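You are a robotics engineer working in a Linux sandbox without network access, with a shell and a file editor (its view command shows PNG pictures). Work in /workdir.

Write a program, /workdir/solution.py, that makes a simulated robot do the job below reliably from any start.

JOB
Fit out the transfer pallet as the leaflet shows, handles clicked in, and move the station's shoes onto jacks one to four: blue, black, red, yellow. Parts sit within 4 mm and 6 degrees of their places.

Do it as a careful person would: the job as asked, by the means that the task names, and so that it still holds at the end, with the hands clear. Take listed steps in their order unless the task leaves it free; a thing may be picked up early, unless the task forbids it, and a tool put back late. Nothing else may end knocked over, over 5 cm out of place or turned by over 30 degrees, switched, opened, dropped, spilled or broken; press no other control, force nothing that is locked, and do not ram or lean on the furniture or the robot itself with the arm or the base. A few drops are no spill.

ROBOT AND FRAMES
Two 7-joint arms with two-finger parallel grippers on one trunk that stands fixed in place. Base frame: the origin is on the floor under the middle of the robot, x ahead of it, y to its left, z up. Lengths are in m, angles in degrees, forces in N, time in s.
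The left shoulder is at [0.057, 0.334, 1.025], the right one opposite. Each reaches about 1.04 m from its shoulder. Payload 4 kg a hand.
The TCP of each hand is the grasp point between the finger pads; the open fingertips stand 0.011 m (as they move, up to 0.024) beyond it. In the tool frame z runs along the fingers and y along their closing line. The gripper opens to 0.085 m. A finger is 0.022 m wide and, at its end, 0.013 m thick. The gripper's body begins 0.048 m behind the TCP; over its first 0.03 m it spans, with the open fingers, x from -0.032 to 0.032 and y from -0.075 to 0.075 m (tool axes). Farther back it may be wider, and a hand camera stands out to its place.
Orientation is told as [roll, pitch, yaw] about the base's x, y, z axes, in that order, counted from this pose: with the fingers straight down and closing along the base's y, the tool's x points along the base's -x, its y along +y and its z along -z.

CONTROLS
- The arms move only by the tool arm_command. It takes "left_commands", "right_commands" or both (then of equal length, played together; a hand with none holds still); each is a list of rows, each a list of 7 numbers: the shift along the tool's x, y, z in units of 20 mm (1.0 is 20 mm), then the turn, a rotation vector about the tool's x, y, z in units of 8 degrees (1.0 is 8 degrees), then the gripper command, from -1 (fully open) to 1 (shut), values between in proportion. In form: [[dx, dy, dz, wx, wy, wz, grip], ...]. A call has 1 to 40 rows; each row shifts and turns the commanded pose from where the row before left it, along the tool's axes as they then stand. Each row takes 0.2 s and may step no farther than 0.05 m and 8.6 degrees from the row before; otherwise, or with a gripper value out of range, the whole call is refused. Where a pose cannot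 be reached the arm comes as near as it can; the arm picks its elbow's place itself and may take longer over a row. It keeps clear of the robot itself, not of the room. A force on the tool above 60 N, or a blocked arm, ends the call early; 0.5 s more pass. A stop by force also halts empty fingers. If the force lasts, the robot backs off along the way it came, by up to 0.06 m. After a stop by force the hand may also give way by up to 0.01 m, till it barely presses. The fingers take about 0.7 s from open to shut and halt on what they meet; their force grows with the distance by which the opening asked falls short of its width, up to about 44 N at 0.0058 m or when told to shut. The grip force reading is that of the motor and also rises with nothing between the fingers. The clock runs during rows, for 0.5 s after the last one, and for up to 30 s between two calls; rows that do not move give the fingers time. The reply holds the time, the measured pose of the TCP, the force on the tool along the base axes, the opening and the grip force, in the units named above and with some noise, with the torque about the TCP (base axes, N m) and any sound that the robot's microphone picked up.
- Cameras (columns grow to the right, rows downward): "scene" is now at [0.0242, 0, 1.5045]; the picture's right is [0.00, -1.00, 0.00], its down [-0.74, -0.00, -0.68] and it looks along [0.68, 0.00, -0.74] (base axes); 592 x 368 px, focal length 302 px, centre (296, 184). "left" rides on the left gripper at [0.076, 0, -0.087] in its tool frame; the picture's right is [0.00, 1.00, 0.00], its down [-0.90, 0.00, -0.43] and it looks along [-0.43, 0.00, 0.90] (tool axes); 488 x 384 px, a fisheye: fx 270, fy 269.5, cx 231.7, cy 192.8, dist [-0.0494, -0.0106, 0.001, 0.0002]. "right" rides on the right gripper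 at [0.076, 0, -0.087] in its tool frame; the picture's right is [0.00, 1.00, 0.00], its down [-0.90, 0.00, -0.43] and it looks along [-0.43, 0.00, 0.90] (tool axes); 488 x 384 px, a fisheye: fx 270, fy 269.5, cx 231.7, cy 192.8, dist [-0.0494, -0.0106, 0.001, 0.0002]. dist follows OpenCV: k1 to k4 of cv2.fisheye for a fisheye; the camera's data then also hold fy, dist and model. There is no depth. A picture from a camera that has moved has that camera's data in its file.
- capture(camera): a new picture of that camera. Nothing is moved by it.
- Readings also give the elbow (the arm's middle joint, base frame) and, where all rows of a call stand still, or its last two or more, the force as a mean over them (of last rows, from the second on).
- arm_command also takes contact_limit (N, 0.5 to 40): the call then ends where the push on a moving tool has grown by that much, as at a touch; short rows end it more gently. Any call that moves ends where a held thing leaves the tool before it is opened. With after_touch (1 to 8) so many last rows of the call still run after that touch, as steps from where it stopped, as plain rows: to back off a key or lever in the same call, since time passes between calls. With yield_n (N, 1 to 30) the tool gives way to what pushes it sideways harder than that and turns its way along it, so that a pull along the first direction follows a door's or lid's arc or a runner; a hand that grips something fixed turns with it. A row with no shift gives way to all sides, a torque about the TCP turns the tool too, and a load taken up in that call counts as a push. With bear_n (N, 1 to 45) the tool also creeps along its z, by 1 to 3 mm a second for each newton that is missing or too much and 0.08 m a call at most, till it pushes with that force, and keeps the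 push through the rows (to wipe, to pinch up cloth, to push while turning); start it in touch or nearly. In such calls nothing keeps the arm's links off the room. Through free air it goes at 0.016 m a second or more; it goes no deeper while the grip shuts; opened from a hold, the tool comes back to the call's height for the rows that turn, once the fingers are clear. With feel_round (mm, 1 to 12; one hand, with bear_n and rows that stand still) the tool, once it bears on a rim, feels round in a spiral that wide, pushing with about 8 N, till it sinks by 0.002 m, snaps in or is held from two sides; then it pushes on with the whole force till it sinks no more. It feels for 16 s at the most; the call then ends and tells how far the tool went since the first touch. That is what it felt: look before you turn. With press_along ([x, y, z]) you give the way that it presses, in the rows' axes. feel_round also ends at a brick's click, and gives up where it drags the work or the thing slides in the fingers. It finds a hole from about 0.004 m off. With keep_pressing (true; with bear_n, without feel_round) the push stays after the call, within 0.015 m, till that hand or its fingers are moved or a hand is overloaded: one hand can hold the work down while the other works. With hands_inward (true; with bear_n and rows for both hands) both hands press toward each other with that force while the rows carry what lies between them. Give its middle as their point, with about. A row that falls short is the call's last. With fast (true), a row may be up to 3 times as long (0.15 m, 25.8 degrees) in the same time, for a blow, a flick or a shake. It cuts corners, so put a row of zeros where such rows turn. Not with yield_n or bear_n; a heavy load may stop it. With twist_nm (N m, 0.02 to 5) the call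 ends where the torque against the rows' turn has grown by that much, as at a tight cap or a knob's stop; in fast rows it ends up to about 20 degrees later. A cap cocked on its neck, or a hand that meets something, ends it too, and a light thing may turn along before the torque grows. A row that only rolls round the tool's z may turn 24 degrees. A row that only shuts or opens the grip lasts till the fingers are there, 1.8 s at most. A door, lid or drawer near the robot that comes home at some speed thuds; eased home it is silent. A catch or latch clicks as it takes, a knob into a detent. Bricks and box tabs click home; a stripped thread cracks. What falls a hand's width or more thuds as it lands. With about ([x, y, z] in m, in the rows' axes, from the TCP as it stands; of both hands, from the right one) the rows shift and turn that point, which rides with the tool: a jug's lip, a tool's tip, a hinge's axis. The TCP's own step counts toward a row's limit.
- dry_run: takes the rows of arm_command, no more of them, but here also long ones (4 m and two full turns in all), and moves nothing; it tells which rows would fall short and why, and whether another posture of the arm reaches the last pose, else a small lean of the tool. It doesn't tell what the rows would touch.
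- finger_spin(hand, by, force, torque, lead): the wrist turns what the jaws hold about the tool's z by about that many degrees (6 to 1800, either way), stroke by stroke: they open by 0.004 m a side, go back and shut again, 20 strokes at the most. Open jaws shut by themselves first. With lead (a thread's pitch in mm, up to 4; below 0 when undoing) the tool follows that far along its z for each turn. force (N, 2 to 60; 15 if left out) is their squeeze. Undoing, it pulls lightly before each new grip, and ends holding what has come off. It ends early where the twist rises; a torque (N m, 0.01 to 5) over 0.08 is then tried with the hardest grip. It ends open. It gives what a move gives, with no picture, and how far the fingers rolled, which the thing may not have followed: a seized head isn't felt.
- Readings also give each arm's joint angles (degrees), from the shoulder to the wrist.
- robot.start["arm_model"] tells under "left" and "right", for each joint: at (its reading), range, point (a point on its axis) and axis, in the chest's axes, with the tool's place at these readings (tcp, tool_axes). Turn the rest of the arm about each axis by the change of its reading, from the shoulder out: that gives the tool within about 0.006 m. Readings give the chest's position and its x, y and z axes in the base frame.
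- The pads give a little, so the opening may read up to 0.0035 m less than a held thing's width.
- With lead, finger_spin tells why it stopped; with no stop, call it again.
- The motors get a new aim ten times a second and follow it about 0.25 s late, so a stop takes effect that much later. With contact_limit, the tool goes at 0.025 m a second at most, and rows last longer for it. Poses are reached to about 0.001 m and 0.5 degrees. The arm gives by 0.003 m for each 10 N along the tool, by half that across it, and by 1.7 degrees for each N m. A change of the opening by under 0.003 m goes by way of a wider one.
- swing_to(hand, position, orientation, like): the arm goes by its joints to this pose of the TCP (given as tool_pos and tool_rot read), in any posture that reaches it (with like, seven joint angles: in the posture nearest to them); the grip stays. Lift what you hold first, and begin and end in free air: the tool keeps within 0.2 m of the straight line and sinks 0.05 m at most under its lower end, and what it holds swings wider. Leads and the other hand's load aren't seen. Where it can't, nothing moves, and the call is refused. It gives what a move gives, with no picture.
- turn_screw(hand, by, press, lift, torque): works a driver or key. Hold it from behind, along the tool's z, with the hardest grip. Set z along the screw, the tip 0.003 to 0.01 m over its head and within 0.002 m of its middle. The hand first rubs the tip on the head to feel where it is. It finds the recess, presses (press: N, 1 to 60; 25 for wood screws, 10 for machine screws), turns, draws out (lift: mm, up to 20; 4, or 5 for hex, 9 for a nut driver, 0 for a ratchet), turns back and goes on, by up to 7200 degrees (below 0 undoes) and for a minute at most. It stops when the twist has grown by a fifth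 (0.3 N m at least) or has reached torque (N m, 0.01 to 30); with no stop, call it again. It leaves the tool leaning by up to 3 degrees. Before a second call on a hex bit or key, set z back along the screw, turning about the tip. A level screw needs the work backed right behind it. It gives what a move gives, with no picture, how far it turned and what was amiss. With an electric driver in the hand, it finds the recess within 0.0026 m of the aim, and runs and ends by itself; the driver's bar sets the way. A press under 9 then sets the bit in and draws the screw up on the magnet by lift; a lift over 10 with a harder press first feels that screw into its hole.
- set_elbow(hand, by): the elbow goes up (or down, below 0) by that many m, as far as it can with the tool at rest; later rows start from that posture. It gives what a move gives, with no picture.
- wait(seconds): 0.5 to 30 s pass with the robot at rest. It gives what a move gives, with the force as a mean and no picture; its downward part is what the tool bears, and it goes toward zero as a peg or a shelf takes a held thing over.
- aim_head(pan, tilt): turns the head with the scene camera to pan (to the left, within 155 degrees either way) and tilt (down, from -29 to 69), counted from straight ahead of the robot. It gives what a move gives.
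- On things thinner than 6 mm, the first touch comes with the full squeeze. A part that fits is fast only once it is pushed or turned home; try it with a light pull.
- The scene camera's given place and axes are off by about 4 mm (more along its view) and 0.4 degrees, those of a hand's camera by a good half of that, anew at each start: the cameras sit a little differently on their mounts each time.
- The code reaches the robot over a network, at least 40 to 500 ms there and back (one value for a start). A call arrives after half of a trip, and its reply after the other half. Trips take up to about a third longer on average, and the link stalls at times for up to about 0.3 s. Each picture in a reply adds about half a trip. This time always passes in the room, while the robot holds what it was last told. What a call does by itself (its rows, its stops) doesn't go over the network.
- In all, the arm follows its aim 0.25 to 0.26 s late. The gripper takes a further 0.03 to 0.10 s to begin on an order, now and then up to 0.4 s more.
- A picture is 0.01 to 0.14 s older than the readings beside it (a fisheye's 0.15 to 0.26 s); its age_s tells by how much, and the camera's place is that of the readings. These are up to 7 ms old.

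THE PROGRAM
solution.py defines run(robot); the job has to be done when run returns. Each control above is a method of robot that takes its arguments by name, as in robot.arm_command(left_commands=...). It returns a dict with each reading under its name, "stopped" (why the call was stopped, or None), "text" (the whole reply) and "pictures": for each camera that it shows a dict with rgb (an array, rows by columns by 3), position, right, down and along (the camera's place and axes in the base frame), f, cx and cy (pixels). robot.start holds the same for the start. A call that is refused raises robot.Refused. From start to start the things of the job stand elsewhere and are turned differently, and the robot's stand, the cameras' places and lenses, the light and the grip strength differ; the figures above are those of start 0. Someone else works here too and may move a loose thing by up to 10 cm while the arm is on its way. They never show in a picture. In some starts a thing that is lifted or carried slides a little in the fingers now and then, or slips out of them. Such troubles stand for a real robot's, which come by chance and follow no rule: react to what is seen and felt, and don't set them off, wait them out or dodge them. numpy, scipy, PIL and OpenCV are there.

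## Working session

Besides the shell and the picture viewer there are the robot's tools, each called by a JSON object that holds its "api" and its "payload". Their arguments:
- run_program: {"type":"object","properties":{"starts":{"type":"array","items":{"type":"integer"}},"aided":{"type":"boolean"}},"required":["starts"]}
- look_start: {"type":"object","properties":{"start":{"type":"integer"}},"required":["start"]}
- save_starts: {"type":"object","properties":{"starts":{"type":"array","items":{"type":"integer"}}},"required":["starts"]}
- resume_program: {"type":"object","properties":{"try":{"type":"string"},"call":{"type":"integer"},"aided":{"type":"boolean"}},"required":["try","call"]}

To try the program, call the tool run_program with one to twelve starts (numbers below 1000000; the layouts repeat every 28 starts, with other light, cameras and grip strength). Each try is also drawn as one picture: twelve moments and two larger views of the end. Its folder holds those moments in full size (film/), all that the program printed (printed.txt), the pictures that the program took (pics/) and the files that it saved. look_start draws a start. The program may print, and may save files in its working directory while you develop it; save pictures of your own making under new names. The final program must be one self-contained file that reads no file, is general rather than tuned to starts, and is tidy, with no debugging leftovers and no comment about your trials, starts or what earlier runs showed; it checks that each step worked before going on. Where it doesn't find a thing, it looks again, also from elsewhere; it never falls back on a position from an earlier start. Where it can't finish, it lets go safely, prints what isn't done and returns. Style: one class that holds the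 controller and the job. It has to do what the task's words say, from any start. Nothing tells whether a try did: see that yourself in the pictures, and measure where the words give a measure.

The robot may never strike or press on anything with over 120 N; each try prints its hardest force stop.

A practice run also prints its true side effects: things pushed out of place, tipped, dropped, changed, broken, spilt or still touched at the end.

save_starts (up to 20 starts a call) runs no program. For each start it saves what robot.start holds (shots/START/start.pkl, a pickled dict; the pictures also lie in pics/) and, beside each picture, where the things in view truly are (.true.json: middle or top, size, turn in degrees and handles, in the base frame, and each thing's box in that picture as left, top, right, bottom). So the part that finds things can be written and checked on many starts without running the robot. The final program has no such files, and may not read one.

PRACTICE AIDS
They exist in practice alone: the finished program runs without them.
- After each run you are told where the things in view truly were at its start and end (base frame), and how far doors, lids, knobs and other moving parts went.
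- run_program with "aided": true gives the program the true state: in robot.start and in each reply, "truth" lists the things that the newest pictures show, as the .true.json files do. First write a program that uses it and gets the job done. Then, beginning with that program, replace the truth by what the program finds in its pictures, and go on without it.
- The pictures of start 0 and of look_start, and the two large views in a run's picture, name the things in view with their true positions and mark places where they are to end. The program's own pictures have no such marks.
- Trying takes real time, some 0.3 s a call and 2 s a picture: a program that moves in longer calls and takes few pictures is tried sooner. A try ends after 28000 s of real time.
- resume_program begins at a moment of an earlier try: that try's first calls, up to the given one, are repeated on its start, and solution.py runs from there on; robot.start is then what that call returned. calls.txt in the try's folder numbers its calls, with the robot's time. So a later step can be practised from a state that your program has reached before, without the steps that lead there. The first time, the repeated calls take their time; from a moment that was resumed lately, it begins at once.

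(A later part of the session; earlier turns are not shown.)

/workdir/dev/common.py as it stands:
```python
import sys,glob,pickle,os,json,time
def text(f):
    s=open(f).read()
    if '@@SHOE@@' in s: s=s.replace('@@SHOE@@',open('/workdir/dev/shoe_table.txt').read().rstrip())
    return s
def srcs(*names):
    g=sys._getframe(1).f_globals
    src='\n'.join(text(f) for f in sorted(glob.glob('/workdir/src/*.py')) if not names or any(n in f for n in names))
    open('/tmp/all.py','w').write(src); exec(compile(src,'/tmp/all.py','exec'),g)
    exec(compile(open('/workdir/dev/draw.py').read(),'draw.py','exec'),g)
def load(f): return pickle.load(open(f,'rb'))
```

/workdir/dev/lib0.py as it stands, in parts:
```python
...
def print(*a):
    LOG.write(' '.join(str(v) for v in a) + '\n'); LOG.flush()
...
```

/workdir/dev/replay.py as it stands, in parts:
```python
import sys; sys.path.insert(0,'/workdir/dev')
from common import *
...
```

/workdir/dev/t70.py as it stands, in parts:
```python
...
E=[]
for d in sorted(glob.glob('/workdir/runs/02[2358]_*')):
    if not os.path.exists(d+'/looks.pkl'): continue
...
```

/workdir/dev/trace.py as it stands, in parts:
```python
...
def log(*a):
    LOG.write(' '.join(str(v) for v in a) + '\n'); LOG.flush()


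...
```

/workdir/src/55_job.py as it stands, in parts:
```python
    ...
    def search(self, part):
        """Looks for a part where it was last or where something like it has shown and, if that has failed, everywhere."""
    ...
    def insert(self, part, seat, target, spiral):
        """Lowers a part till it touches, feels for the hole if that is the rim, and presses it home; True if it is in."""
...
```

```bash
cd /workdir; cat dev/sh.sh; grep -n "red" runs/030_start248/log.txt | head -5; awk '/fetch red/{f=1} f' runs/030_start248/log.txt | cut -c1-220 | head -90
```

```text
#!/bin/bash
# sh.sh run from to : log lines between two call numbers
awk -v a=$2 -v b=$3 '{ if (match($0,/#[0-9]+/)) n=substr($0,RSTART+1,RLENGTH-1)+0; else if (match($0,/pic [0-9]+/)) n=substr($0,RSTART+4,RLENGTH-4)+0; if (n>=a && n<=b) print }' /workdir/runs/$1/log.txt | grep -v "refit" | sed 's/^ *//; s/hold vs grip //; s/arm_command ! //' | cut -c1-${4:-150}
20:     red [843 433 765][-8 -31 0]
35:      #75 arm_command ! the right tool went since the first touch: [0.0007, -0.001, -0.0073] / stopped in row 1 (right hand): it sank and bears again, or is held from two sides; the commanded pose is now the measured one
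53:      #102 arm_command ! the left tool went since the first touch: [-0.0004, 0.0009, -0.0116] / stopped in row 1 (left hand): it sank and bears again, or is held from two sides; the commanded pose is now the measured one
71:      #128 arm_command ! the left tool went since the first touch: [-0.0002, 0.001, -0.0119] / stopped in row 1 (left hand): it sank and bears again, or is held from two sides; the commanded pose is now the measured one
87:      #153 arm_command ! the right tool went since the first touch: [0.0029, -0.0023, -0.0128] / stopped in row 1 (right hand): it sank and bears again, or is held from two sides; the commanded pose is now the measured one
#346 t684 fetch red [843 433 765][-8 -31 0] cost 12.2 left at [-36 -2 48] z [-0.3 0 -0.9] y [0.1 -1 0] w 43 o 68 tilt 11 az -13 str 0.2
    track red pic 351 m0.77 l0.85 c0.8 base [-0.1 0 2.5][0.4 0.3 0.3] T[-0.2 -0.2 2.7] y172 t32
    follow red pic 355 m0.68 l0.76 c0.7 base [1.1 -0.3 -0.7][-0.7 -0.7 -0.4] T[0.9 -0.6 2] y172 t32
    follow red pic 359 m0.69 l0.79 c0.7 base [1.4 -1.4 0.8][-0.4 -0.4 0] T[2.3 0 2.8] y172 t32
    #359 attach -> grip force 21.9 width 44.3 bar 0.55 
    follow red pic 362 m0.70 l0.77 c0.7 pads [0 0 0.1][0 0.1 -0.1] 
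    #362 sight_load -> hold vs grip [0.2 1.1 -0.3][-0.4 0.2 0.1] T[1.8 -0.7 3.1] y172 t31 
#362 t713 deliver red
  #362 t713 hand_over cost 11.3 at [-87 2 64] z [0.5 0 -0.9] y [0 -1 0] w 66 o 85
    track red pic 367+370+372 m0.73 l0.86 c2.3 pads [-3.7 -0.5 0.9][0.8 -0.8 0.1] 
    #372 measure_load -> True hold vs grip [-2.3 0.5 2.6][0.3 -0.6 -0.2] T[-0.1 -0.7 0.6] y-110 t25 bar 0.55 (14s)
    follow red pic 376 m0.85 l0.89 c0.7 base [-1.4 -0.4 1.9][-0.6 1.2 -0.8] T[-1.5 -1.1 2.5] y-110 t25
    follow red pic 380 m0.85 l0.91 c0.7 base [2.3 0.1 0.7][0.4 -0.9 0.6] T[-0.2 -1 3.2] y-110 t25
    follow red pic 384 m0.82 l0.89 c0.7 base [-0.7 0.6 -1.2][-0.3 -0.7 0.6] T[-0.9 -0.3 2] y-110 t25
    #384 attach -> grip force 21.7 width 64.1 bar 0.55 
    follow red pic 389 m0.85 l0.90 c0.8 pads [0.1 0 -0.3][-0.1 0.4 -0.1] 
    #389 sight_load -> hold vs grip [0.6 0.9 0.3][-0.5 0.6 -0.3] T[-0.9 0.5 2.4] y-110 t25 
#389 t765 deliver red
  #389 t765 set_down cost 2.3 pallet [816 -239 798][0 0 0] tilt 29 az 1 str 0.4
    follow red pic 392 m0.44 l0.62 c0.8 pads [-2.7 -1 2.2][-0.3 1.5 0] 
    #392 sight_load -> hold vs grip [0.6 0.9 0.3][-0.5 0.6 -0.3] T[17.5 3.9 14.5] y-177 t28 UNSURE 
  SETBACK the red has slid in the fingers
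#392 t770 deliver red
  #392 t770 inspect red
      #393 arm_command ! heard: thud / stopped in row 11 (right hand): the held thing left the tool; the commanded pose is now the measured one
      #394 wait ! heard: thud
    #394 t775 lose red [743 -54 901][32 -1 8]
  SETBACK the red has left the right hand
#394 t775 search red
  #398 FLOOR shoe
    refit pallet None [1.1 -0.9 0.6][0 0 -0.1]
#409 search -> red|  (103s)
#409 t796 search red
    refit pallet None [0 0.5 -0.9][0 0 0.2]
#438 search -> red|  (150s)
#438 t871 search red
    refit pallet None [0 0.1 0.8][0 0 0]
#452 search -> red|  (90s)
#452 t922 search red
    refit pallet None [0.2 0.3 -0.4][0 0 0.1]
#480 search -> red|  (86s)
#480 t996 fetch black [815 -149 803][-3 -5 -12] cost 9.3 left at [-16 -1 62] z [0.5 0.1 -0.9] y [0.1 -1 -0.1] w 43 o 60 tilt 35 az -8 str 0.9
    track black pic 485 m0.87 l0.92 c0.8 base [1.3 2.2 0.7][3.1 0.3 0.4] T[0.3 0.6 2.2] y177 t12
    follow black pic 489 m0.70 l0.65 c0.5 base [-0.7 -0.1 0][-0.7 -0.1 0] T[-0.3 0.5 2.2] y177 t12
    follow black pic 493 m0.66 l0.60 c0.5 base [1.3 -1.1 0][0.4 0.1 0] T[0.9 0.4 2.2] y177 t11
    #493 attach -> grip force 21.7 width 42.8 bar 0.53 
    follow black pic 496 m0.70 l0.63 c0.5 pads [0.2 0 0.1][0 0.3 0] 
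    #496 sight_load -> hold vs grip [0.2 0.2 0.1][0.4 -0.2 0.4] T[-0.3 0.1 1.6] y177 t12 
#496 t1052 deliver black
  #496 t1052 set_down cost 4.7 station [818 366 784][0 0 0] tilt 31 az 14 str 0.1
    follow black pic 499 m0.64 l0.57 c0.5 pads [0.1 0 0.2][0 0.2 0.1] 
    #499 sight_load -> hold vs grip [0.2 0.2 0.1][0.4 -0.2 0.4] T[0.7 0.8 2.6] y179 t1 
    refit station None [0.2 0.5 -0.5][0 0 0.1]
      #500 left n31 STOP [791.3 365.3 869.2] F[0.3 -0.2 -1] w42.8 3
      #502 left n10 STOP [791 365.2 869.1] F[0.1 0.8 -1.1] w42.8 6
      #504 left n12 STOP [791.5 364 868.6] F[-0.5 0.7 -0.4] w42.8 10
    #506 insert -> True [2 0.3 3.2][0.1 -0.1 0] (8s)
    track black pic 510 m0.77 l0.90 c0.9 pads [0 -0.4 0][0 0 0.3] 
#510 t1081 fetch rest [702 -149 752][0 -2 7] cost 1.5 right at [0 5 67] z [0 0.3 -1] y [-1 0 0] w 12 o 40 tilt 22 az 85 str 0.3
    track rest pic 515 m0.80 l0.87 c0.6 base [1.2 5 1.4][-0.8 1.2 0.7] T[-0.9 0.7 3.5] y89 t0
    follow rest pic 519 m0.80 l0.90 c0.6 base [0.6 -1.1 0.8][-1.2 0.8 0.7] T[-0.4 -0.5 4.3] y89 t0
    follow rest pic 523 m0.76 l0.91 c0.6 base [-0.9 -1.7 -0.6][-0.5 -0.5 -0.7] T[-0.2 -2.2 3.6] y91 t1
    #523 attach -> grip force 22.0 width 11.9 bar 0.63 
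    follow rest pic 526 m0.84 l0.97 c0.6 pads [0.6 0 -0.2][0 2.1 0] 
    #526 sight_load -> hold vs grip [1.5 0.4 0.9][0.7 2.2 0.5] T[0 -1.8 2.8] y91 t0 
#526 t1107 deliver rest
  #526 t1107 set_down cost 0.5 pallet [702 -151 749][0 0 0] tilt 17 az 92 str 0.3
    follow rest pic 529 m0.78 l0.84 c0.8 pads [-0.5 0 -0.1][-0.1 0.7 0] 
    #529 sight_load -> hold vs grip [1.5 0.4 0.9][0.7 2.2 0.5] T[-1.1 -1.9 3.2] y91 t2 
    refit pallet None [-1.1 1.3 0.8][0 0 0]
      #530 right n27 STOP [700.7 -150.7 858] F[0.4 -0.4 0.3] w11.9 3
      #531 arm_command ! the right tool went since the first touch: [0.001, -0.0023, -0.0139] / stopped in row 1 (right hand): it sank and bears again, or is held from two sides; the commanded pose is now the measured on
      #531 right n1 STOP [701.8 -152.9 844.2] F[-0.3 -0.2 0.4] w11.9 
    #531 insert -> True [1.4 -1.3 0.2][-0.1 -0.7 0.2] (11s)
#535 t1129 fetch black [818 367 783][0 0 0] cost 5.5 left at [-26 -1 56] z [0.3 0 -0.9] y [0.1 -1 0] w 43 o 68 tilt 20 az 4 str 0.0
    track black pic 539 m0.82 l0.91 c0.9 base [0.1 -0.2 0][0 0 -0.7] T[0.3 -0.4 -1.7] y180 t0
    follow black pic 543 m0.63 l0.59 c0.6 pads [0 0.2 0][0 0 -0.2] 
    follow black pic 547 m0.48 l0.44 c0.5 pads [0 -1 0][0 0 0.9] 
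    #547 attach -> grip force 22.1 width 44.2 bar 0.40 
    follow black pic 550 m0.56 l0.47 c0.5 pads [2 0 1.4][0.1 2.9 -0.1] 
    #550 sight_load -> hold vs grip [1.1 2 2][0 3.2 -1.2] T[2.1 -1 -2.8] y180 t0 
#550 t1153 deliver black
  #550 t1153 set_down cost 4.7 station [816 103 783][0 0 0] tilt 17 az 3 str 0.3
    follow black pic 553 m0.60 l0.52 c0.5 pads [-1.7 -0.1 -1.2][0 -2.4 0.1] 
    #553 sight_load -> hold vs grip [-0.1 1.9 0.4][0 0.8 -1.2] T[0.5 -1.2 -2.1] y179 t2 
    refit station None [-0.1 0.4 0.1][0 0 0.2]
      #554 left n31 STOP [781.9 103.6 878.9] F[0.7 -0.4 -2] w44.2 3
      #555 arm_command ! the left tool went since the first touch: [0.0009, -0.0003, -0.0163] / stopped in row 1 (left hand): it sank and bears again, or is held from two sides; the commanded pose is now the measured one
      #555 left n1 STOP [782.3 102.9 861.3] F[0.6 0.2 -1.4] w44.2 
    #557 insert -> True [-1.4 -0.4 0.4][0.4 0.7 0] (6s)
```

```bash
cd /workdir; grep -h "lean m\|FAKE" runs/030_*/log.txt | cut -c1-120 | awk '{printf "%s\n",$0}' | head -70; grep -n "refit pallet" runs/030_start242/log.txt | awk -F'[][]' '{split($2,a," "); if (a[1]*a[1]+a[2]*a[2]>5) print}'
```

```text
    lean m0.77 c3.3 [-1.3 -0.3 0][-0.2 -0.6 0.4] T[-0.4 0 0.7] y91 t0
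    lean m0.84 c2.9 [-2.1 0.3 0][-0.6 -0.9 0.4] T[-1.2 0.6 0.7] y91 t0
    lean m0.78 c3.3 [-0.5 -0.4 0][-0.1 0.1 0.4] T[-1.5 -0.2 0.7] y-89 t1
    lean m0.78 c3.2 [-1.4 -0.3 0][-0.1 -0.8 0] T[-1.4 0 0.7] y91 t0
  FAKE LEAN [699 -201 750][1 4 0]
    lean m0.86 c2.7 [-0.7 -0.4 0][-0.1 -0.7 0.3] T[0 -0.3 0.2] y91 t0
    lean m0.83 c3.1 [-0.8 -0.3 0][0.1 -0.5 0] T[-0.2 -0.1 0.2] y91 t0
    lean m0.80 c3.3 [0.2 -0.3 0][0 0 0.8] T[-1.1 -0.1 0.2] y-89 t0
    lean m0.80 c3.6 [0 -0.6 0][0.1 -0.2 -0.8] T[-0.3 -0.5 0.2] y90 t0
    lean m0.75 c3.0 [-1.1 -0.6 0][-0.1 -1.3 -0.1] T[-0.7 -0.6 0.4] y90 t0
    lean m0.77 c3.3 [4 0.1 -0.2][0.1 4.7 1.3] T[0.6 0.2 -0.7] y-90 t6
    lean m0.74 c3.1 [-1 0.7 0][0 -1 0.1] T[0.4 0.6 0.4] y90 t0
    lean m0.71 c3.0 [-0.1 -0.6 0][0 -0.2 0.1] T[0.2 -0.6 0.5] y-90 t0
    lean m0.78 c3.3 [-0.4 -0.9 0][0.2 -0.5 0.7] T[0.1 -0.2 0.1] y90 t0
    lean m0.72 c3.1 [-0.3 -0.1 0][0.6 -0.9 -0.1] T[0.1 1.3 0.1] y-90 t0
    lean m0.73 c3.2 [-1.6 0.3 0][0 -1.2 0.3] T[-0.2 -0.2 0.1] y90 t0
    lean m0.73 c2.7 [-0.6 -1 0][-0.3 -0.6 -0.5] T[-0.2 -0.3 0.1] y-90 t0
    lean m0.77 c3.7 [-0.4 0.7 0][0 -0.7 -0.7] T[-0.7 -0.1 0.2] y-90 t0
    lean m0.78 c3.5 [-1.9 -0.2 0][0.2 -1 0.3] T[-0.5 0 0.2] y90 t0
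    lean m0.77 c4.1 [-1.2 0.4 0][-0.1 -0.5 -0.9] T[0 0.6 0.2] y90 t0
    lean m0.78 c3.6 [-2.5 -1.2 0][0.2 -1.5 0.9] T[-0.8 -1 0.2] y90 t0
  FAKE LEAN [703 -13 750][180 -4 0]
    lean m0.79 c3.1 [-0.1 0.6 0][-0.2 -0.2 0.6] T[0.9 -0.5 0.6] y-90 t0
    lean m0.81 c3.5 [-1.1 0.4 0][0 -1 0.7] T[0.3 0.3 0.6] y90 t0
    lean m0.83 c3.4 [-0.8 0.3 0][-0.2 -0.6 0.5] T[0.5 0.3 0.6] y90 t0
    lean m0.80 c3.3 [-0.9 1.1 0][-1.4 -0.9 0.1] T[0.7 0 -0.4] y90 t2
    lean m0.76 c3.0 [-1.5 0.6 0][-0.8 -1 -0.4] T[-1.1 0.6 0.3] y-90 t1
    lean m0.75 c3.5 [-2.1 0.1 0][-0.4 -1.1 -0.9] T[-0.8 0.1 0.3] y90 t0
    lean m0.72 c3.4 [0.5 0.1 0][-0.1 -0.4 -0.7] T[-0.4 0 0.3] y90 t0
    lean m0.72 c3.3 [0.7 -0.4 0][-0.1 -0.1 0.2] T[-0.4 -0.5 0.3] y-90 t0
  FAKE LEAN [702 -289 750][0 4 0]
    lean m0.79 c2.9 [-0.4 -0.1 0][-0.1 -0.3 0.6] T[-0.6 0.2 0.7] y-90 t0
    lean m0.80 c3.3 [-1 -0.4 0][-0.2 0.1 -1.4] T[-0.1 -0.1 0.7] y90 t0
    lean m0.80 c3.2 [-0.7 0.4 0][0 -0.8 0.4] T[-0.8 0.6 0.6] y90 t0
    lean m0.82 c3.6 [-0.5 -0.2 0][0.2 -0.7 0.3] T[-0.6 0.1 0.6] y-90 t0
    lean m0.78 c3.4 [-0.4 -1.1 0][0.2 -0.6 0.4] T[0.3 0.1 1.1] y-90 t0
    lean m0.76 c3.2 [0.8 0 0][-0.1 -0.1 0.3] T[-0.4 0.2 1.1] y-90 t1
    lean m0.82 c3.2 [1 0 0][0.5 -0.4 0.3] T[0.7 0.2 1.1] y-90 t0
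    lean m0.84 c2.7 [2.9 -2.2 -0.1][1.9 2.8 -0.1] T[2.7 -2 1] y-90 t0
  FAKE LEAN [702 -477 751][-180 -7 -2]
    lean m0.83 c3.5 [-0.7 -0.2 0][-0.1 -0.4 0.1] T[0.1 -0.5 0.7] y-90 t0
    lean m0.83 c3.1 [0.5 -0.2 0][0.2 -0.4 0.5] T[0.2 -0.5 0.7] y-90 t0
    lean m0.82 c3.8 [0.4 0.7 0][-0.3 -0.2 -0.1] T[0.2 0.4 0.7] y-90 t0
    lean m0.83 c2.7 [1.4 -0.5 0][0.1 0.5 -0.1] T[1.1 -0.8 0.7] y-91 t0
    lean m0.80 c3.2 [0.2 -0.1 0][0.5 -1.3 -0.3] T[1.1 -0.1 1.4] y-90 t0
    lean m0.78 c3.0 [0.1 0.4 0][0.3 -1.7 0.7] T[0.1 0.4 1.4] y90 t0
    lean m0.75 c2.8 [0.6 -0.9 0][0 0.1 -0.6] T[0.5 -0.9 1.5] y-90 t0
    lean m0.77 c3.3 [-0.7 -0.6 0][0.1 -0.9 -0.4] T[0.2 0.4 1.5] y90 t0
    lean m0.83 c3.0 [-0.6 0.9 0][-1.1 -0.9 1] T[-0.8 0.7 0.1] y90 t1
    lean m0.84 c3.9 [0.5 -0.3 0][-0.1 0.6 -0.2] T[-0.8 0.4 0.2] y91 t1
    lean m0.83 c3.8 [0.5 -0.4 0][-0.3 0 -0.1] T[0.1 0.3 0.2] y-90 t0
    lean m0.79 c5.9 [0.1 0.3 0][0 -0.5 -0.8] T[-0.2 0.1 0.2] y90 t0
  FAKE LEAN [702 -62 750][180 4 0]
    lean m0.81 c3.0 [0.1 0.4 0][0.3 -0.9 0.4] T[0.3 0.2 0.3] y90 t0
    lean m0.86 c3.3 [0.8 -0.2 0][-0.1 0.5 0.2] T[-0.1 -0.3 0.3] y91 t0
    lean m0.83 c3.9 [-0.1 -0.9 0][0 -0.1 0.3] T[-0.3 -1 0.3] y-90 t0
    lean m0.83 c4.8 [-0.4 0.2 0][-0.2 -0.3 -0.2] T[-0.4 -0.9 0.3] y90 t0
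    lean m0.79 c2.7 [0.6 0.2 0][-0.5 0.6 0.3] T[-0.9 -0.3 0.7] y-89 t1
    lean m0.81 c3.1 [-1.2 -0.3 0][0.2 -0.5 -0.5] T[-0.6 -0.8 0.7] y-91 t0
    lean m0.82 c3.3 [0 0.8 0][-0.1 0 -0.4] T[-0.3 0.3 0.7] y91 t0
    lean m0.86 c3.0 [0.7 0.2 0][0.3 0.3 0.4] T[-0.5 -0.2 0.7] y90 t1
  FAKE LEAN [702 -289 750][0 5 0]
    lean m0.79 c2.9 [0.1 -0.9 0][0.1 0.7 -0.1] T[-0.4 0 0.6] y-89 t1
    lean m0.78 c3.2 [-0.2 -0.1 0][0 0 -1.1] T[-0.5 -0.2 0.6] y-90 t0
    lean m0.87 c2.7 [-0.6 -0.3 0][0 -0.8 0.5] T[-0.7 0.6 0.6] y91 t0
    lean m0.84 c3.7 [0.7 -0.4 0][0.6 -0.6 -0.2] T[-0.2 0.5 0.6] y90 t1
75:    refit pallet None [-2.4 0.8 -1.2][0 0 0.2]
```

```bash
cd /workdir; python3 dev/replay.py 030_start248 384 389 392 398; sed -n 388,398p runs/030_start248/calls.txt
```

```text
388 764.8 s wait
389 765.0 s capture
390 769.3 s arm_command
391 770.5 s wait
392 770.7 s capture
393 774.0 s arm_command
394 775.2 s wait
395 777.1 s arm_command
396 779.0 s arm_command
397 780.1 s wait
398 780.4 s capture
```

View /workdir/view/a.png

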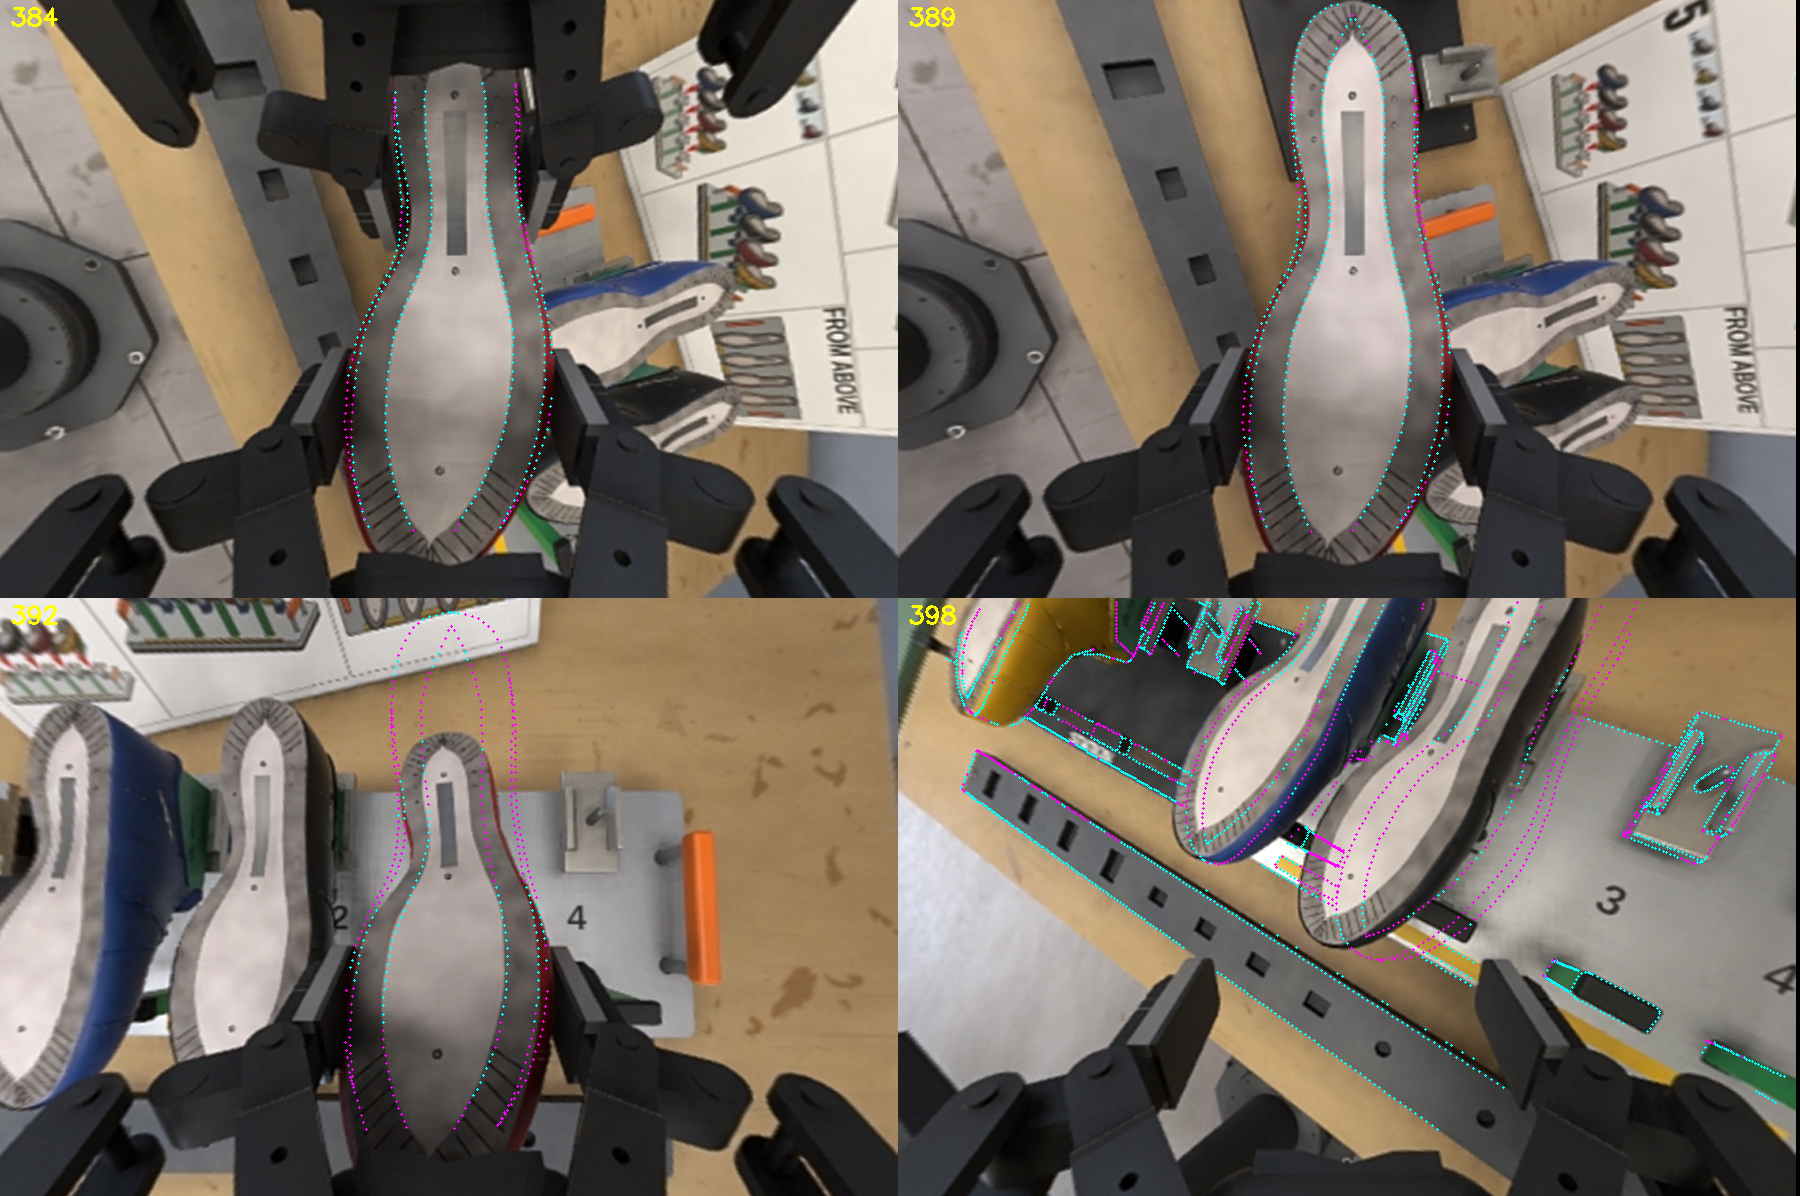

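```bash
cd /workdir; cat > dev/t72.py <<'E'
import sys; sys.path.insert(0,'/workdir/dev')
from replay import *
import re
for d in sorted(glob.glob('/workdir/runs/02[2358]_*')+glob.glob('/workdir/runs/030_*')):
    if not os.path.exists(d+'/log.txt'): continue
    L=open(d+'/log.txt').read().split('\n')
    for i,l in enumerate(L):
        m=re.search(r'#(\d+) t\d+ inspect (\w+)',l)
        if not m: continue
        out=''
        for k in L[i+1:i+9]:
            if 'track' in k: out=re.sub(r'.*pic \S+ ','',k)
            if 'measure_load' in k: out+=' '+k.split()[3]; break
            if 'SETBACK' in k or 'thud' in k: out+=k[:100]; break
        print(os.path.basename(d),m.group(1),m.group(2),out)
E
python3 dev/t72.py | cut -c1-170
```

```text
022_start155 885 blue   SETBACK the blue has left the left hand
022_start155 1162 blue   SETBACK the blue has left the left hand
022_start158 826 yellow m0.69 l0.85 c3.9 pads [4.9 0.3 5.8][-1.7 -0.7 -0.4]  True
022_start158 906 blue m0.70 l0.82 c3.4 pads [18.6 -0.4 11.1][0.6 26.8 0.6]  True
022_start158 964 blue m0.73 l0.84 c3.2 pads [-5.3 0.4 -0.4][-1.5 -1 -1.3]  True
022_start163 761 red m0.74 l0.85 c3.3 pads [0.7 1.3 2.2][-2.9 -1.9 -0.4]  True
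022_start164 449 blue   SETBACK the blue has left the left hand
022_start164 488 blue m0.76 l0.86 c3.3 pads [-35.1 11.9 46.4][-20 -86.6 1.4]  True
022_start164 703 red m0.64 l0.79 c2.3 pads [-59.5 8.9 0.5][-14.7 -98.1 -25.6]  True
022_start164 747 red       #749 arm_command ! heard: thud
022_start164 790 black m0.71 l0.88 c2.8 pads [26.5 0 15.2][-1.1 26.3 1]  True
022_start164 830 black m0.71 l0.87 c3.2 pads [28.8 0.4 20.3][0.1 62.1 -0.5]  True
022_start164 874 black m0.69 l0.88 c2.6 pads [0.3 0.2 3.9][-1 0.3 1.6]  True
022_start164 916 black m0.76 l0.91 c2.7 pads [60.7 4 37.6][-4.6 77.1 -3]  True
022_start164 1019 black m0.68 l0.84 c2.5 pads [0.7 -0.6 4.6][0.7 0.8 -1.2]  True
022_start165 344 blue m0.42 l0.64 c2.4 pads [26.5 -1.5 41.2][0.9 60.3 2.5]  True
022_start165 395 blue m0.66 l0.81 c3.1 pads [24.2 -0.4 14.4][0.1 49.4 0.5]  True
022_start165 588 black m0.73 l0.88 c3.3 pads [11.2 3.9 23.6][-19.5 19.4 6.5]  True
022_start166 397 black m0.73 l0.85 c2.2 pads [1.4 3.1 0.6][-4.7 1.1 0.1]  True
022_start166 638 red   SETBACK the red has left the left hand
022_start166 718 red m0.70 l0.87 c3.3 pads [5.1 -0.2 8.2][-1.2 5.6 0.8]  True
022_start181 430 red m0.74 l0.88 c2.9 pads [-1.5 0.2 9.8][0.5 -8.4 1]  True
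022_start181 505 red m0.70 l0.84 c2.5 pads [-29.4 0.6 58.8][-7 -77.9 -1.8]  True
022_start181 566 red m0.70 l0.80 c2.6 pads [3.8 0.2 2.8][-0.1 3 -0.1]  True
023_start204 376 black m0.68 l0.76 c2.3 pads [2.4 -0.3 2.7][0.1 4.6 -1.5]  True
023_start205 372 rest m0.81 l0.94 c2.7 pads [6.3 -1.8 22.3][-1.7 21.2 -0.9]  True
023_start205 400 rest m0.87 l0.98 c3.0 pads [-1 4.4 4.8][-2.9 -2.7 1.3]  True
023_start205 547 black m0.76 l0.89 c2.9 pads [2.9 2.1 1.5][-1.9 0.1 0.4]  True
023_start205 717 red m0.75 l0.85 c2.5 pads [0.7 1.4 2.7][-1.4 -0.9 0.6]  True
023_start207 118 handle m0.85 l0.92 c2.6 pads [6.1 -0.3 -1.6][1 0.5 0.4]  True
023_start207 186 post m0.77 l0.94 c2.9 pads [5.7 -0.3 -2.3][-0.5 0.8 1.1]  True
023_start207 443 blue m0.73 l0.80 c2.6 pads [-1 1.1 -3.4][-2 -2.2 0.7]  True
023_start207 486 blue m0.68 l0.82 c1.9 pads [-0.3 -2.7 0.5][0 -2 -1]  True
023_start207 510 blue m0.73 l0.84 c2.2 pads [-7 -1.6 7][3.8 -10.7 0.1]  True
023_start207 642 red m0.73 l0.86 c2.2 pads [15.4 -0.4 5.2][0.8 19.8 -0.2]  True
023_start207 683 red m0.73 l0.84 c2.8 pads [31.8 0.2 25.8][0.4 66 0]  True
023_start207 751 red m0.59 l0.71 c2.4 pads [-78.7 4.6 32][-9.5 -107.3 -6.7]  True
023_start210 703 yellow m0.72 l0.81 c2.8 pads [-1 -2.4 -0.4][3.5 0.4 0.7]  True
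023_start210 759 blue       #760 arm_command ! heard: pop, thud / stopped in row 39 (right hand): the held thing left the 
023_start210 1046 yellow m0.66 l0.78 c2.4 pads [13.9 -0.6 11.9][0.5 20.9 -0.1]  True
023_start210 1087 yellow m0.63 l0.79 c2.9 pads [25.3 0.2 36.6][-0.3 73.5 -0.4]  True
023_start210 1182 rest m0.85 l0.95 c2.6 pads [-10.3 -0.6 2.8][0 -12.7 -0.6]  True
025_start211 460 red m0.82 l0.92 c3.3 pads [-10.9 5.4 12.3][-7.9 -24.9 -1.6]  True
025_start212 398 red m0.67 l0.81 c1.8 pads [4.7 -1.8 8.4][3 4.8 0.2]  True
025_start214 383 blue m0.66 l0.76 c2.2 pads [1.8 -1.3 1.3][1.4 1 1.4]  True
025_start215 453 red m0.79 l0.89 c3.2 pads [-41.3 3.1 29.5][-5.7 -63 -2.1]  True
025_start215 548 yellow m0.69 l0.84 c2.4 pads [3.6 1 7.4][-1 3.1 0]  True
025_start215 572 yellow m0.72 l0.84 c2.6 pads [0.6 0.7 1.6][-1.1 1.7 0.5]  True
025_start216 308 post m0.75 l0.87 c2.9 pads [1.5 0.3 4.5][-1.1 0.9 -0.1]  True
025_start217 549 black   SETBACK the black has left the left hand
025_start217 943 handle m0.62 l0.84 c3.2 pads [-2.6 -0.7 3.3][2.3 -5 0.2]  True
025_start220 394 red m0.78 l0.86 c3.1 pads [-22.7 2.9 15.5][-7.5 -35.9 -5.7]  True
028_start222 268 rest m0.73 l0.83 c2.4 pads [-5.2 1.6 0.6][-1.5 -3.8 -1]  True
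028_start222 379 blue m0.65 l0.78 c2.5 pads [-0.5 -1.1 -0.2][-0.6 -0.3 1.1]  True
028_start222 478 red   SETBACK the red has left the left hand
028_start224 249 rest m0.86 l0.95 c2.3 pads [0.2 -0.4 -0.1][0 0.3 0.1]  True
028_start224 266 rest m0.80 l0.93 c2.3 pads [1 -0.2 -1][-0.2 -0.5 -0.3]  True
028_start224 284 rest m0.78 l0.94 c2.6 pads [-0.2 0.1 0.4][0.3 -0.6 1]  True
028_start225 358 blue   SETBACK the blue has left the left hand
028_start225 421 yellow m0.73 l0.87 c4.6 pads [0.7 -0.5 4.6][-0.7 0.9 0]  True
028_start225 515 blue m0.80 l0.87 c2.8 pads [-43.5 0.9 37.8][-5.2 -54.1 -2.8]  True
028_start229 579 blue m0.69 l0.81 c2.2 pads [-10.2 -5.5 17][-0.8 -10.5 -5.2]  True
028_start229 639 blue m0.67 l0.73 c2.5 pads [0.9 0.3 2.4][-0.7 0.7 0.6]  True
028_start229 706 blue m0.68 l0.76 c3.4 pads [8.2 -0.8 18.5][6 29.2 -5.2]  True
028_start229 777 red   SETBACK the red has left the left hand
028_start230 347 rest m0.72 l0.81 c2.5 pads [-0.9 0 3.6][0.8 0.1 0.9]  True
028_start230 571 red m0.70 l0.89 c3.6 pads [-4.4 -3 11][1.4 8.1 2.4]  True
028_start230 622 red m0.66 l0.84 c2.3 pads [4.7 -1.3 5.2][1.1 3.8 -0.3]  True
030_start242 110 handle m0.72 l0.90 c2.3 pads [-0.3 -0.1 21.6][1.7 23.1 -0.8]  True
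030_start242 162 handle m0.88 l0.95 c2.4 pads [7 -0.7 -1.3][0.2 -0.1 0.8]  True
030_start243 442 blue m0.66 l0.81 c2.7 pads [7.1 2.4 7.2][-3.8 9.1 1.2]  True
030_start243 524 blue m0.68 l0.82 c2.7 pads [4.6 -0.4 7][0 8.5 -0.1]  True
030_start243 565 blue m0.54 l0.66 c2.7 pads [35.2 -1.5 25.8][0.8 71.9 1.3]  True
030_start243 633 blue m0.65 l0.77 c1.8 pads [-46.6 3.9 17.6][-10.5 -65.2 -10]  True
030_start243 679 blue m0.63 l0.73 c2.1 pads [0.6 -0.2 2.3][-1.5 0.3 1.5]  True
030_start243 781 red m0.73 l0.87 c2.5 pads [-43.2 6 22.9][-13 -67.2 -8.6]  True
030_start243 822 red m0.74 l0.83 c2.7 pads [25.8 1.8 101.9][-5.5 125.8 0.1]  True
030_start244 434 red m0.70 l0.83 c2.2 pads [0.8 -1.9 0.9][2.1 0.8 1.3]  True
030_start246 607 rest m0.84 l0.98 c2.5 pads [4.7 -5.6 -6.3][1.4 2 -2.8]  True
030_start247 471 red m0.79 l0.86 c2.2 pads [-46.1 4.5 15.3][-9.8 -66.1 -10.8]  True
030_start247 515 red m0.68 l0.84 c3.0 pads [72.1 0.9 3.7][-0.5 73.2 0.5]  True
030_start247 555 red m0.71 l0.90 c3.2 pads [17.4 -0.1 2][-1.5 26.1 1]  True
030_start247 623 red m0.74 l0.89 c2.4 pads [-69.8 12.5 33.8][-22 -104.4 -5.9]  True
030_start247 688 red m0.76 l0.81 c2.4 pads [0 3 2.6][-4.1 -0.6 1.1]  True
030_start247 737 red m0.69 l0.82 c2.6 pads [-8 -1.7 5.9][2.1 -10.5 1.5]  True
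030_start248 392 red       #393 arm_command ! heard: thud / stopped in row 11 (right hand): the held thing left the tool;
```

```bash
cd /workdir; dev/sh.sh 030_start242 60 215 170 | grep -v "follow" | head -70; grep -n "refit pallet" runs/030_start242/log.txt | head -14
```

```text
track handle pic 61 m0.97 l0.98 c0.8 base [0.8 0.1 0.5][0 0 -0.1] T[-0.3 0.4 0.2] y0 t0
#69 attach -> grip force 32.1 width 14.2 bar 0.55 
#72 sight_load -> [0.8 0.5 1.3][-0.1 3.3 -0.2] T[-0.9 -1.1 -0.5] y0 t0 
#72 t164 deliver handle
#72 t164 set_down cost 0.0 pallet [759 -442 749][180 0 0] tilt 12 az 0 str 0.0
#75 sight_load -> [0.8 0.5 1.3][-0.1 3.3 -0.2] T[0.7 -0.4 -0.8] y90 t3 
#76 right n27 STOP [756.3 -442 826.7] F[0.6 -0.1 0.1] w14.2 3
#77 the right tool went since the first touch: [0.0035, 0.0002, -0.0144] / stopped in row 1 (right hand): it sank and bears again, or is held from two sides; the commande
#77 right n1 STOP [760.6 -441.4 812.4] F[0.1 0.1 0.6] w14.2 
#79 right n8 STOP [760.4 -441.4 812.2] F[0 0.1 1.5] w14.2 6
#81 right n11 STOP [760.4 -441.4 812.4] F[1 -0.7 0.7] w14.2 10
#81 insert -> True [3.1 -1 1.2][-0.9 -0.6 0.1] (10s)
#85 t191 press handle
#89 heard: snap
#89 right n9 STOP [752 -444.9 836.5] F[-1.9 0.3 3.5] w0.0 20
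#91 press -> True (7s)
#91 t203 fetch handle [592 -255 743][90 0 0] cost 5.5 right at [-9 0 41] z [0.7 0 -0.7] y [0 1 0] w 14 o 40 tilt 45 az 90 str 0.1
track handle pic 95 m0.87 l0.97 c0.6 base [0.4 3.6 -0.1][0 0 0.2] T[-0.3 4 -0.5] y0 t0
#103 attach -> grip force 31.8 width 13.8 bar 0.55 
#106 sight_load -> [1.1 0.4 -1.8][0 -0.1 0] T[-1.2 0.3 -0.3] y0 t0 
#106 t224 deliver handle
#106 t224 set_down cost 4.1 pallet [759 -48 750][0 0 0] tilt 45 az 0 str 1.1
#110 sight_load -> [1.1 0.4 -1.8][0 -0.1 0] T[-16.6 2.1 25.5] y-92 t25 UNSURE 
SETBACK the handle has slid in the fingers
#110 t236 deliver handle
#110 t236 inspect handle
track handle pic 115+118+121+123 m0.72 l0.90 c2.3 pads [-0.3 -0.1 21.6][1.7 23.1 -0.8] 
#123 measure_load -> True [16 0.3 13.8][0.7 23 -1.8] T[0.8 -16.2 5.5] y1 t27 bar 0.43 (18s)
#123 t264 hand_over cost 9.4 at [9 0 41] z [-0.7 0 -0.7] y [0 -1 0] w 14 o 40
track handle pic 128+131+133 m0.76 l0.89 c1.8 pads [-1.7 0.2 -1][-3 1.2 0.4] 
#133 measure_load -> True [14.1 0.5 14.4][-1.4 24.2 0.4] T[-2.7 -15.5 4.4] y-10 t22 bar 0.49 (12s)
#146 attach -> grip force 31.5 width 14.0 bar 0.55 
#151 sight_load -> [1.5 0.7 -1.6][-0.4 1.7 -0.4] T[-0.4 -6.8 1.3] y-10 t22 
#151 t319 deliver handle
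#151 t319 set_down cost 3.5 pallet [759 -48 750][180 0 0] tilt 47 az -1 str 0.6
#155 sight_load -> [1.5 0.7 -1.6][-0.4 1.7 -0.4] T[7.8 0.5 -3.3] y90 t0 
#156 left n29 STOP [730.2 -46.7 819.3] F[-0.7 -0.3 1.5] w14.0 3
#157 the left tool went since the first touch: [0.0023, 0.0048, 0.0001]
#159 sight_load -> [1.5 0.7 -1.6][-0.4 1.7 -0.4] T[7.1 1 -2.2] y90 t0 UNSURE 
#159 insert -> False [1.2 5 13.8][0 0 -0.1] (18s)
#162 sight_load -> [1.5 0.7 -1.6][-0.4 1.7 -0.4] T[7.5 0.7 -1.5] y90 t0 UNSURE 
SETBACK the handle has slid in the fingers
#162 t356 deliver handle
#162 t356 inspect handle
track handle pic 168+171+174+176 m0.88 l0.95 c2.4 pads [7 -0.7 -1.3][0.2 -0.1 0.8] 
#176 measure_load -> True [5.4 0.1 -7.6][0.3 1.7 0] T[-0.2 -0.4 -0.8] y-1 t0 bar 0.55 (15s)
#176 t384 set_down cost 5.1 pallet [759 -48 750][180 0 0] tilt 47 az 0 str 0.5
#181 sight_load -> [5.4 0.1 -7.6][0.3 1.7 0] T[-0.5 0.3 -0.1] y90 t0 
#182 left n29 STOP [737.1 -47.6 807.6] F[0.3 -1.1 0.2] w14.0 3
#184 heard: snap
#184 left n8 STOP [736.4 -47.6 805.4] F[0.5 -0.6 0.5] w14.0 6
#184 insert -> True [-0.1 -0.2 -0.5][0 -0.5 0.3] (5s)
#188 t415 fetch post [594 230 743][180 0 0] cost 1.4 right at [-5 0 38] z [-0.5 0 -0.9] y [0 1 0] w 35 o 52 tilt 30 az -0 str 0.3
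track post pic 193 m0.92 l1.00 c1.0 base [-0.5 -0.6 -2.1][0 0 0.1] T[0 -0.3 -3.3] y-90 t0
#201 attach -> grip force 32.1 width 35.6 bar 0.55 
#204 sight_load -> [0.7 0.4 -0.4][-0.2 -0.2 0.2] T[-0.5 -0.8 0.5] y-90 t0 
#204 t451 deliver post
#204 t451 set_down cost 0.3 pallet [814 -200 750][-180 0 0] tilt 30 az 1 str 0.2
#207 sight_load -> [0.7 0.4 -0.4][-0.2 -0.2 0.2] T[-0.2 -0.2 -0.3] y-90 t0 
#208 right n27 STOP [807.8 -200.7 818.9] F[1.4 0.2 -0.4] w35.6 3
#209 the right tool went since the first touch: [-0.0011, 0.0011, 0.0001]
#209 insert -> True [-1.5 0.7 0.2][-0.8 0 -0.2] (17s)
#213 t488 fetch post [593 160 743][-180 0 0] cost 0.8 right at [-3 0 37] z [-0.3 0 -1] y [0 1 0] w 35 o 52 tilt 15 az 0 str 0.2
35:    refit pallet None [-0.6 -0.2 0.4][0 0 0]
75:    refit pallet None [-2.4 0.8 -1.2][0 0 0.2]
91:    refit pallet None [0 0 1.2][0 0 0.1]
107:    refit pallet None [0.6 -0.5 0.2][0 0 0.3]
122:    refit pallet None [-1.5 0.3 -0.7][0 0 -0.1]
150:    refit pallet None [0.4 0.5 0.1][0 0 -0.1]
181:    refit pallet None [1.3 -0.2 0.3][0 0 0.2]
205:    refit pallet None [-0.3 -1.3 0.2][0 0 0.1]
220:    refit pallet None [-0.1 1.5 -0.5][0 0 -0.1]
234:    refit pallet None [0.3 0.4 0.3][0 0 0]
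248:    refit pallet None [0.9 -0.2 -0.2][0 0 -0.1]
262:    refit pallet None [-1.1 0.2 0.3][0 0 0.1]
278:    refit pallet None [-0.2 -1.5 0.2][0 0 -0.1]
281:    refit pallet None [-0.3 0 0.1][0 0 0.1]
```

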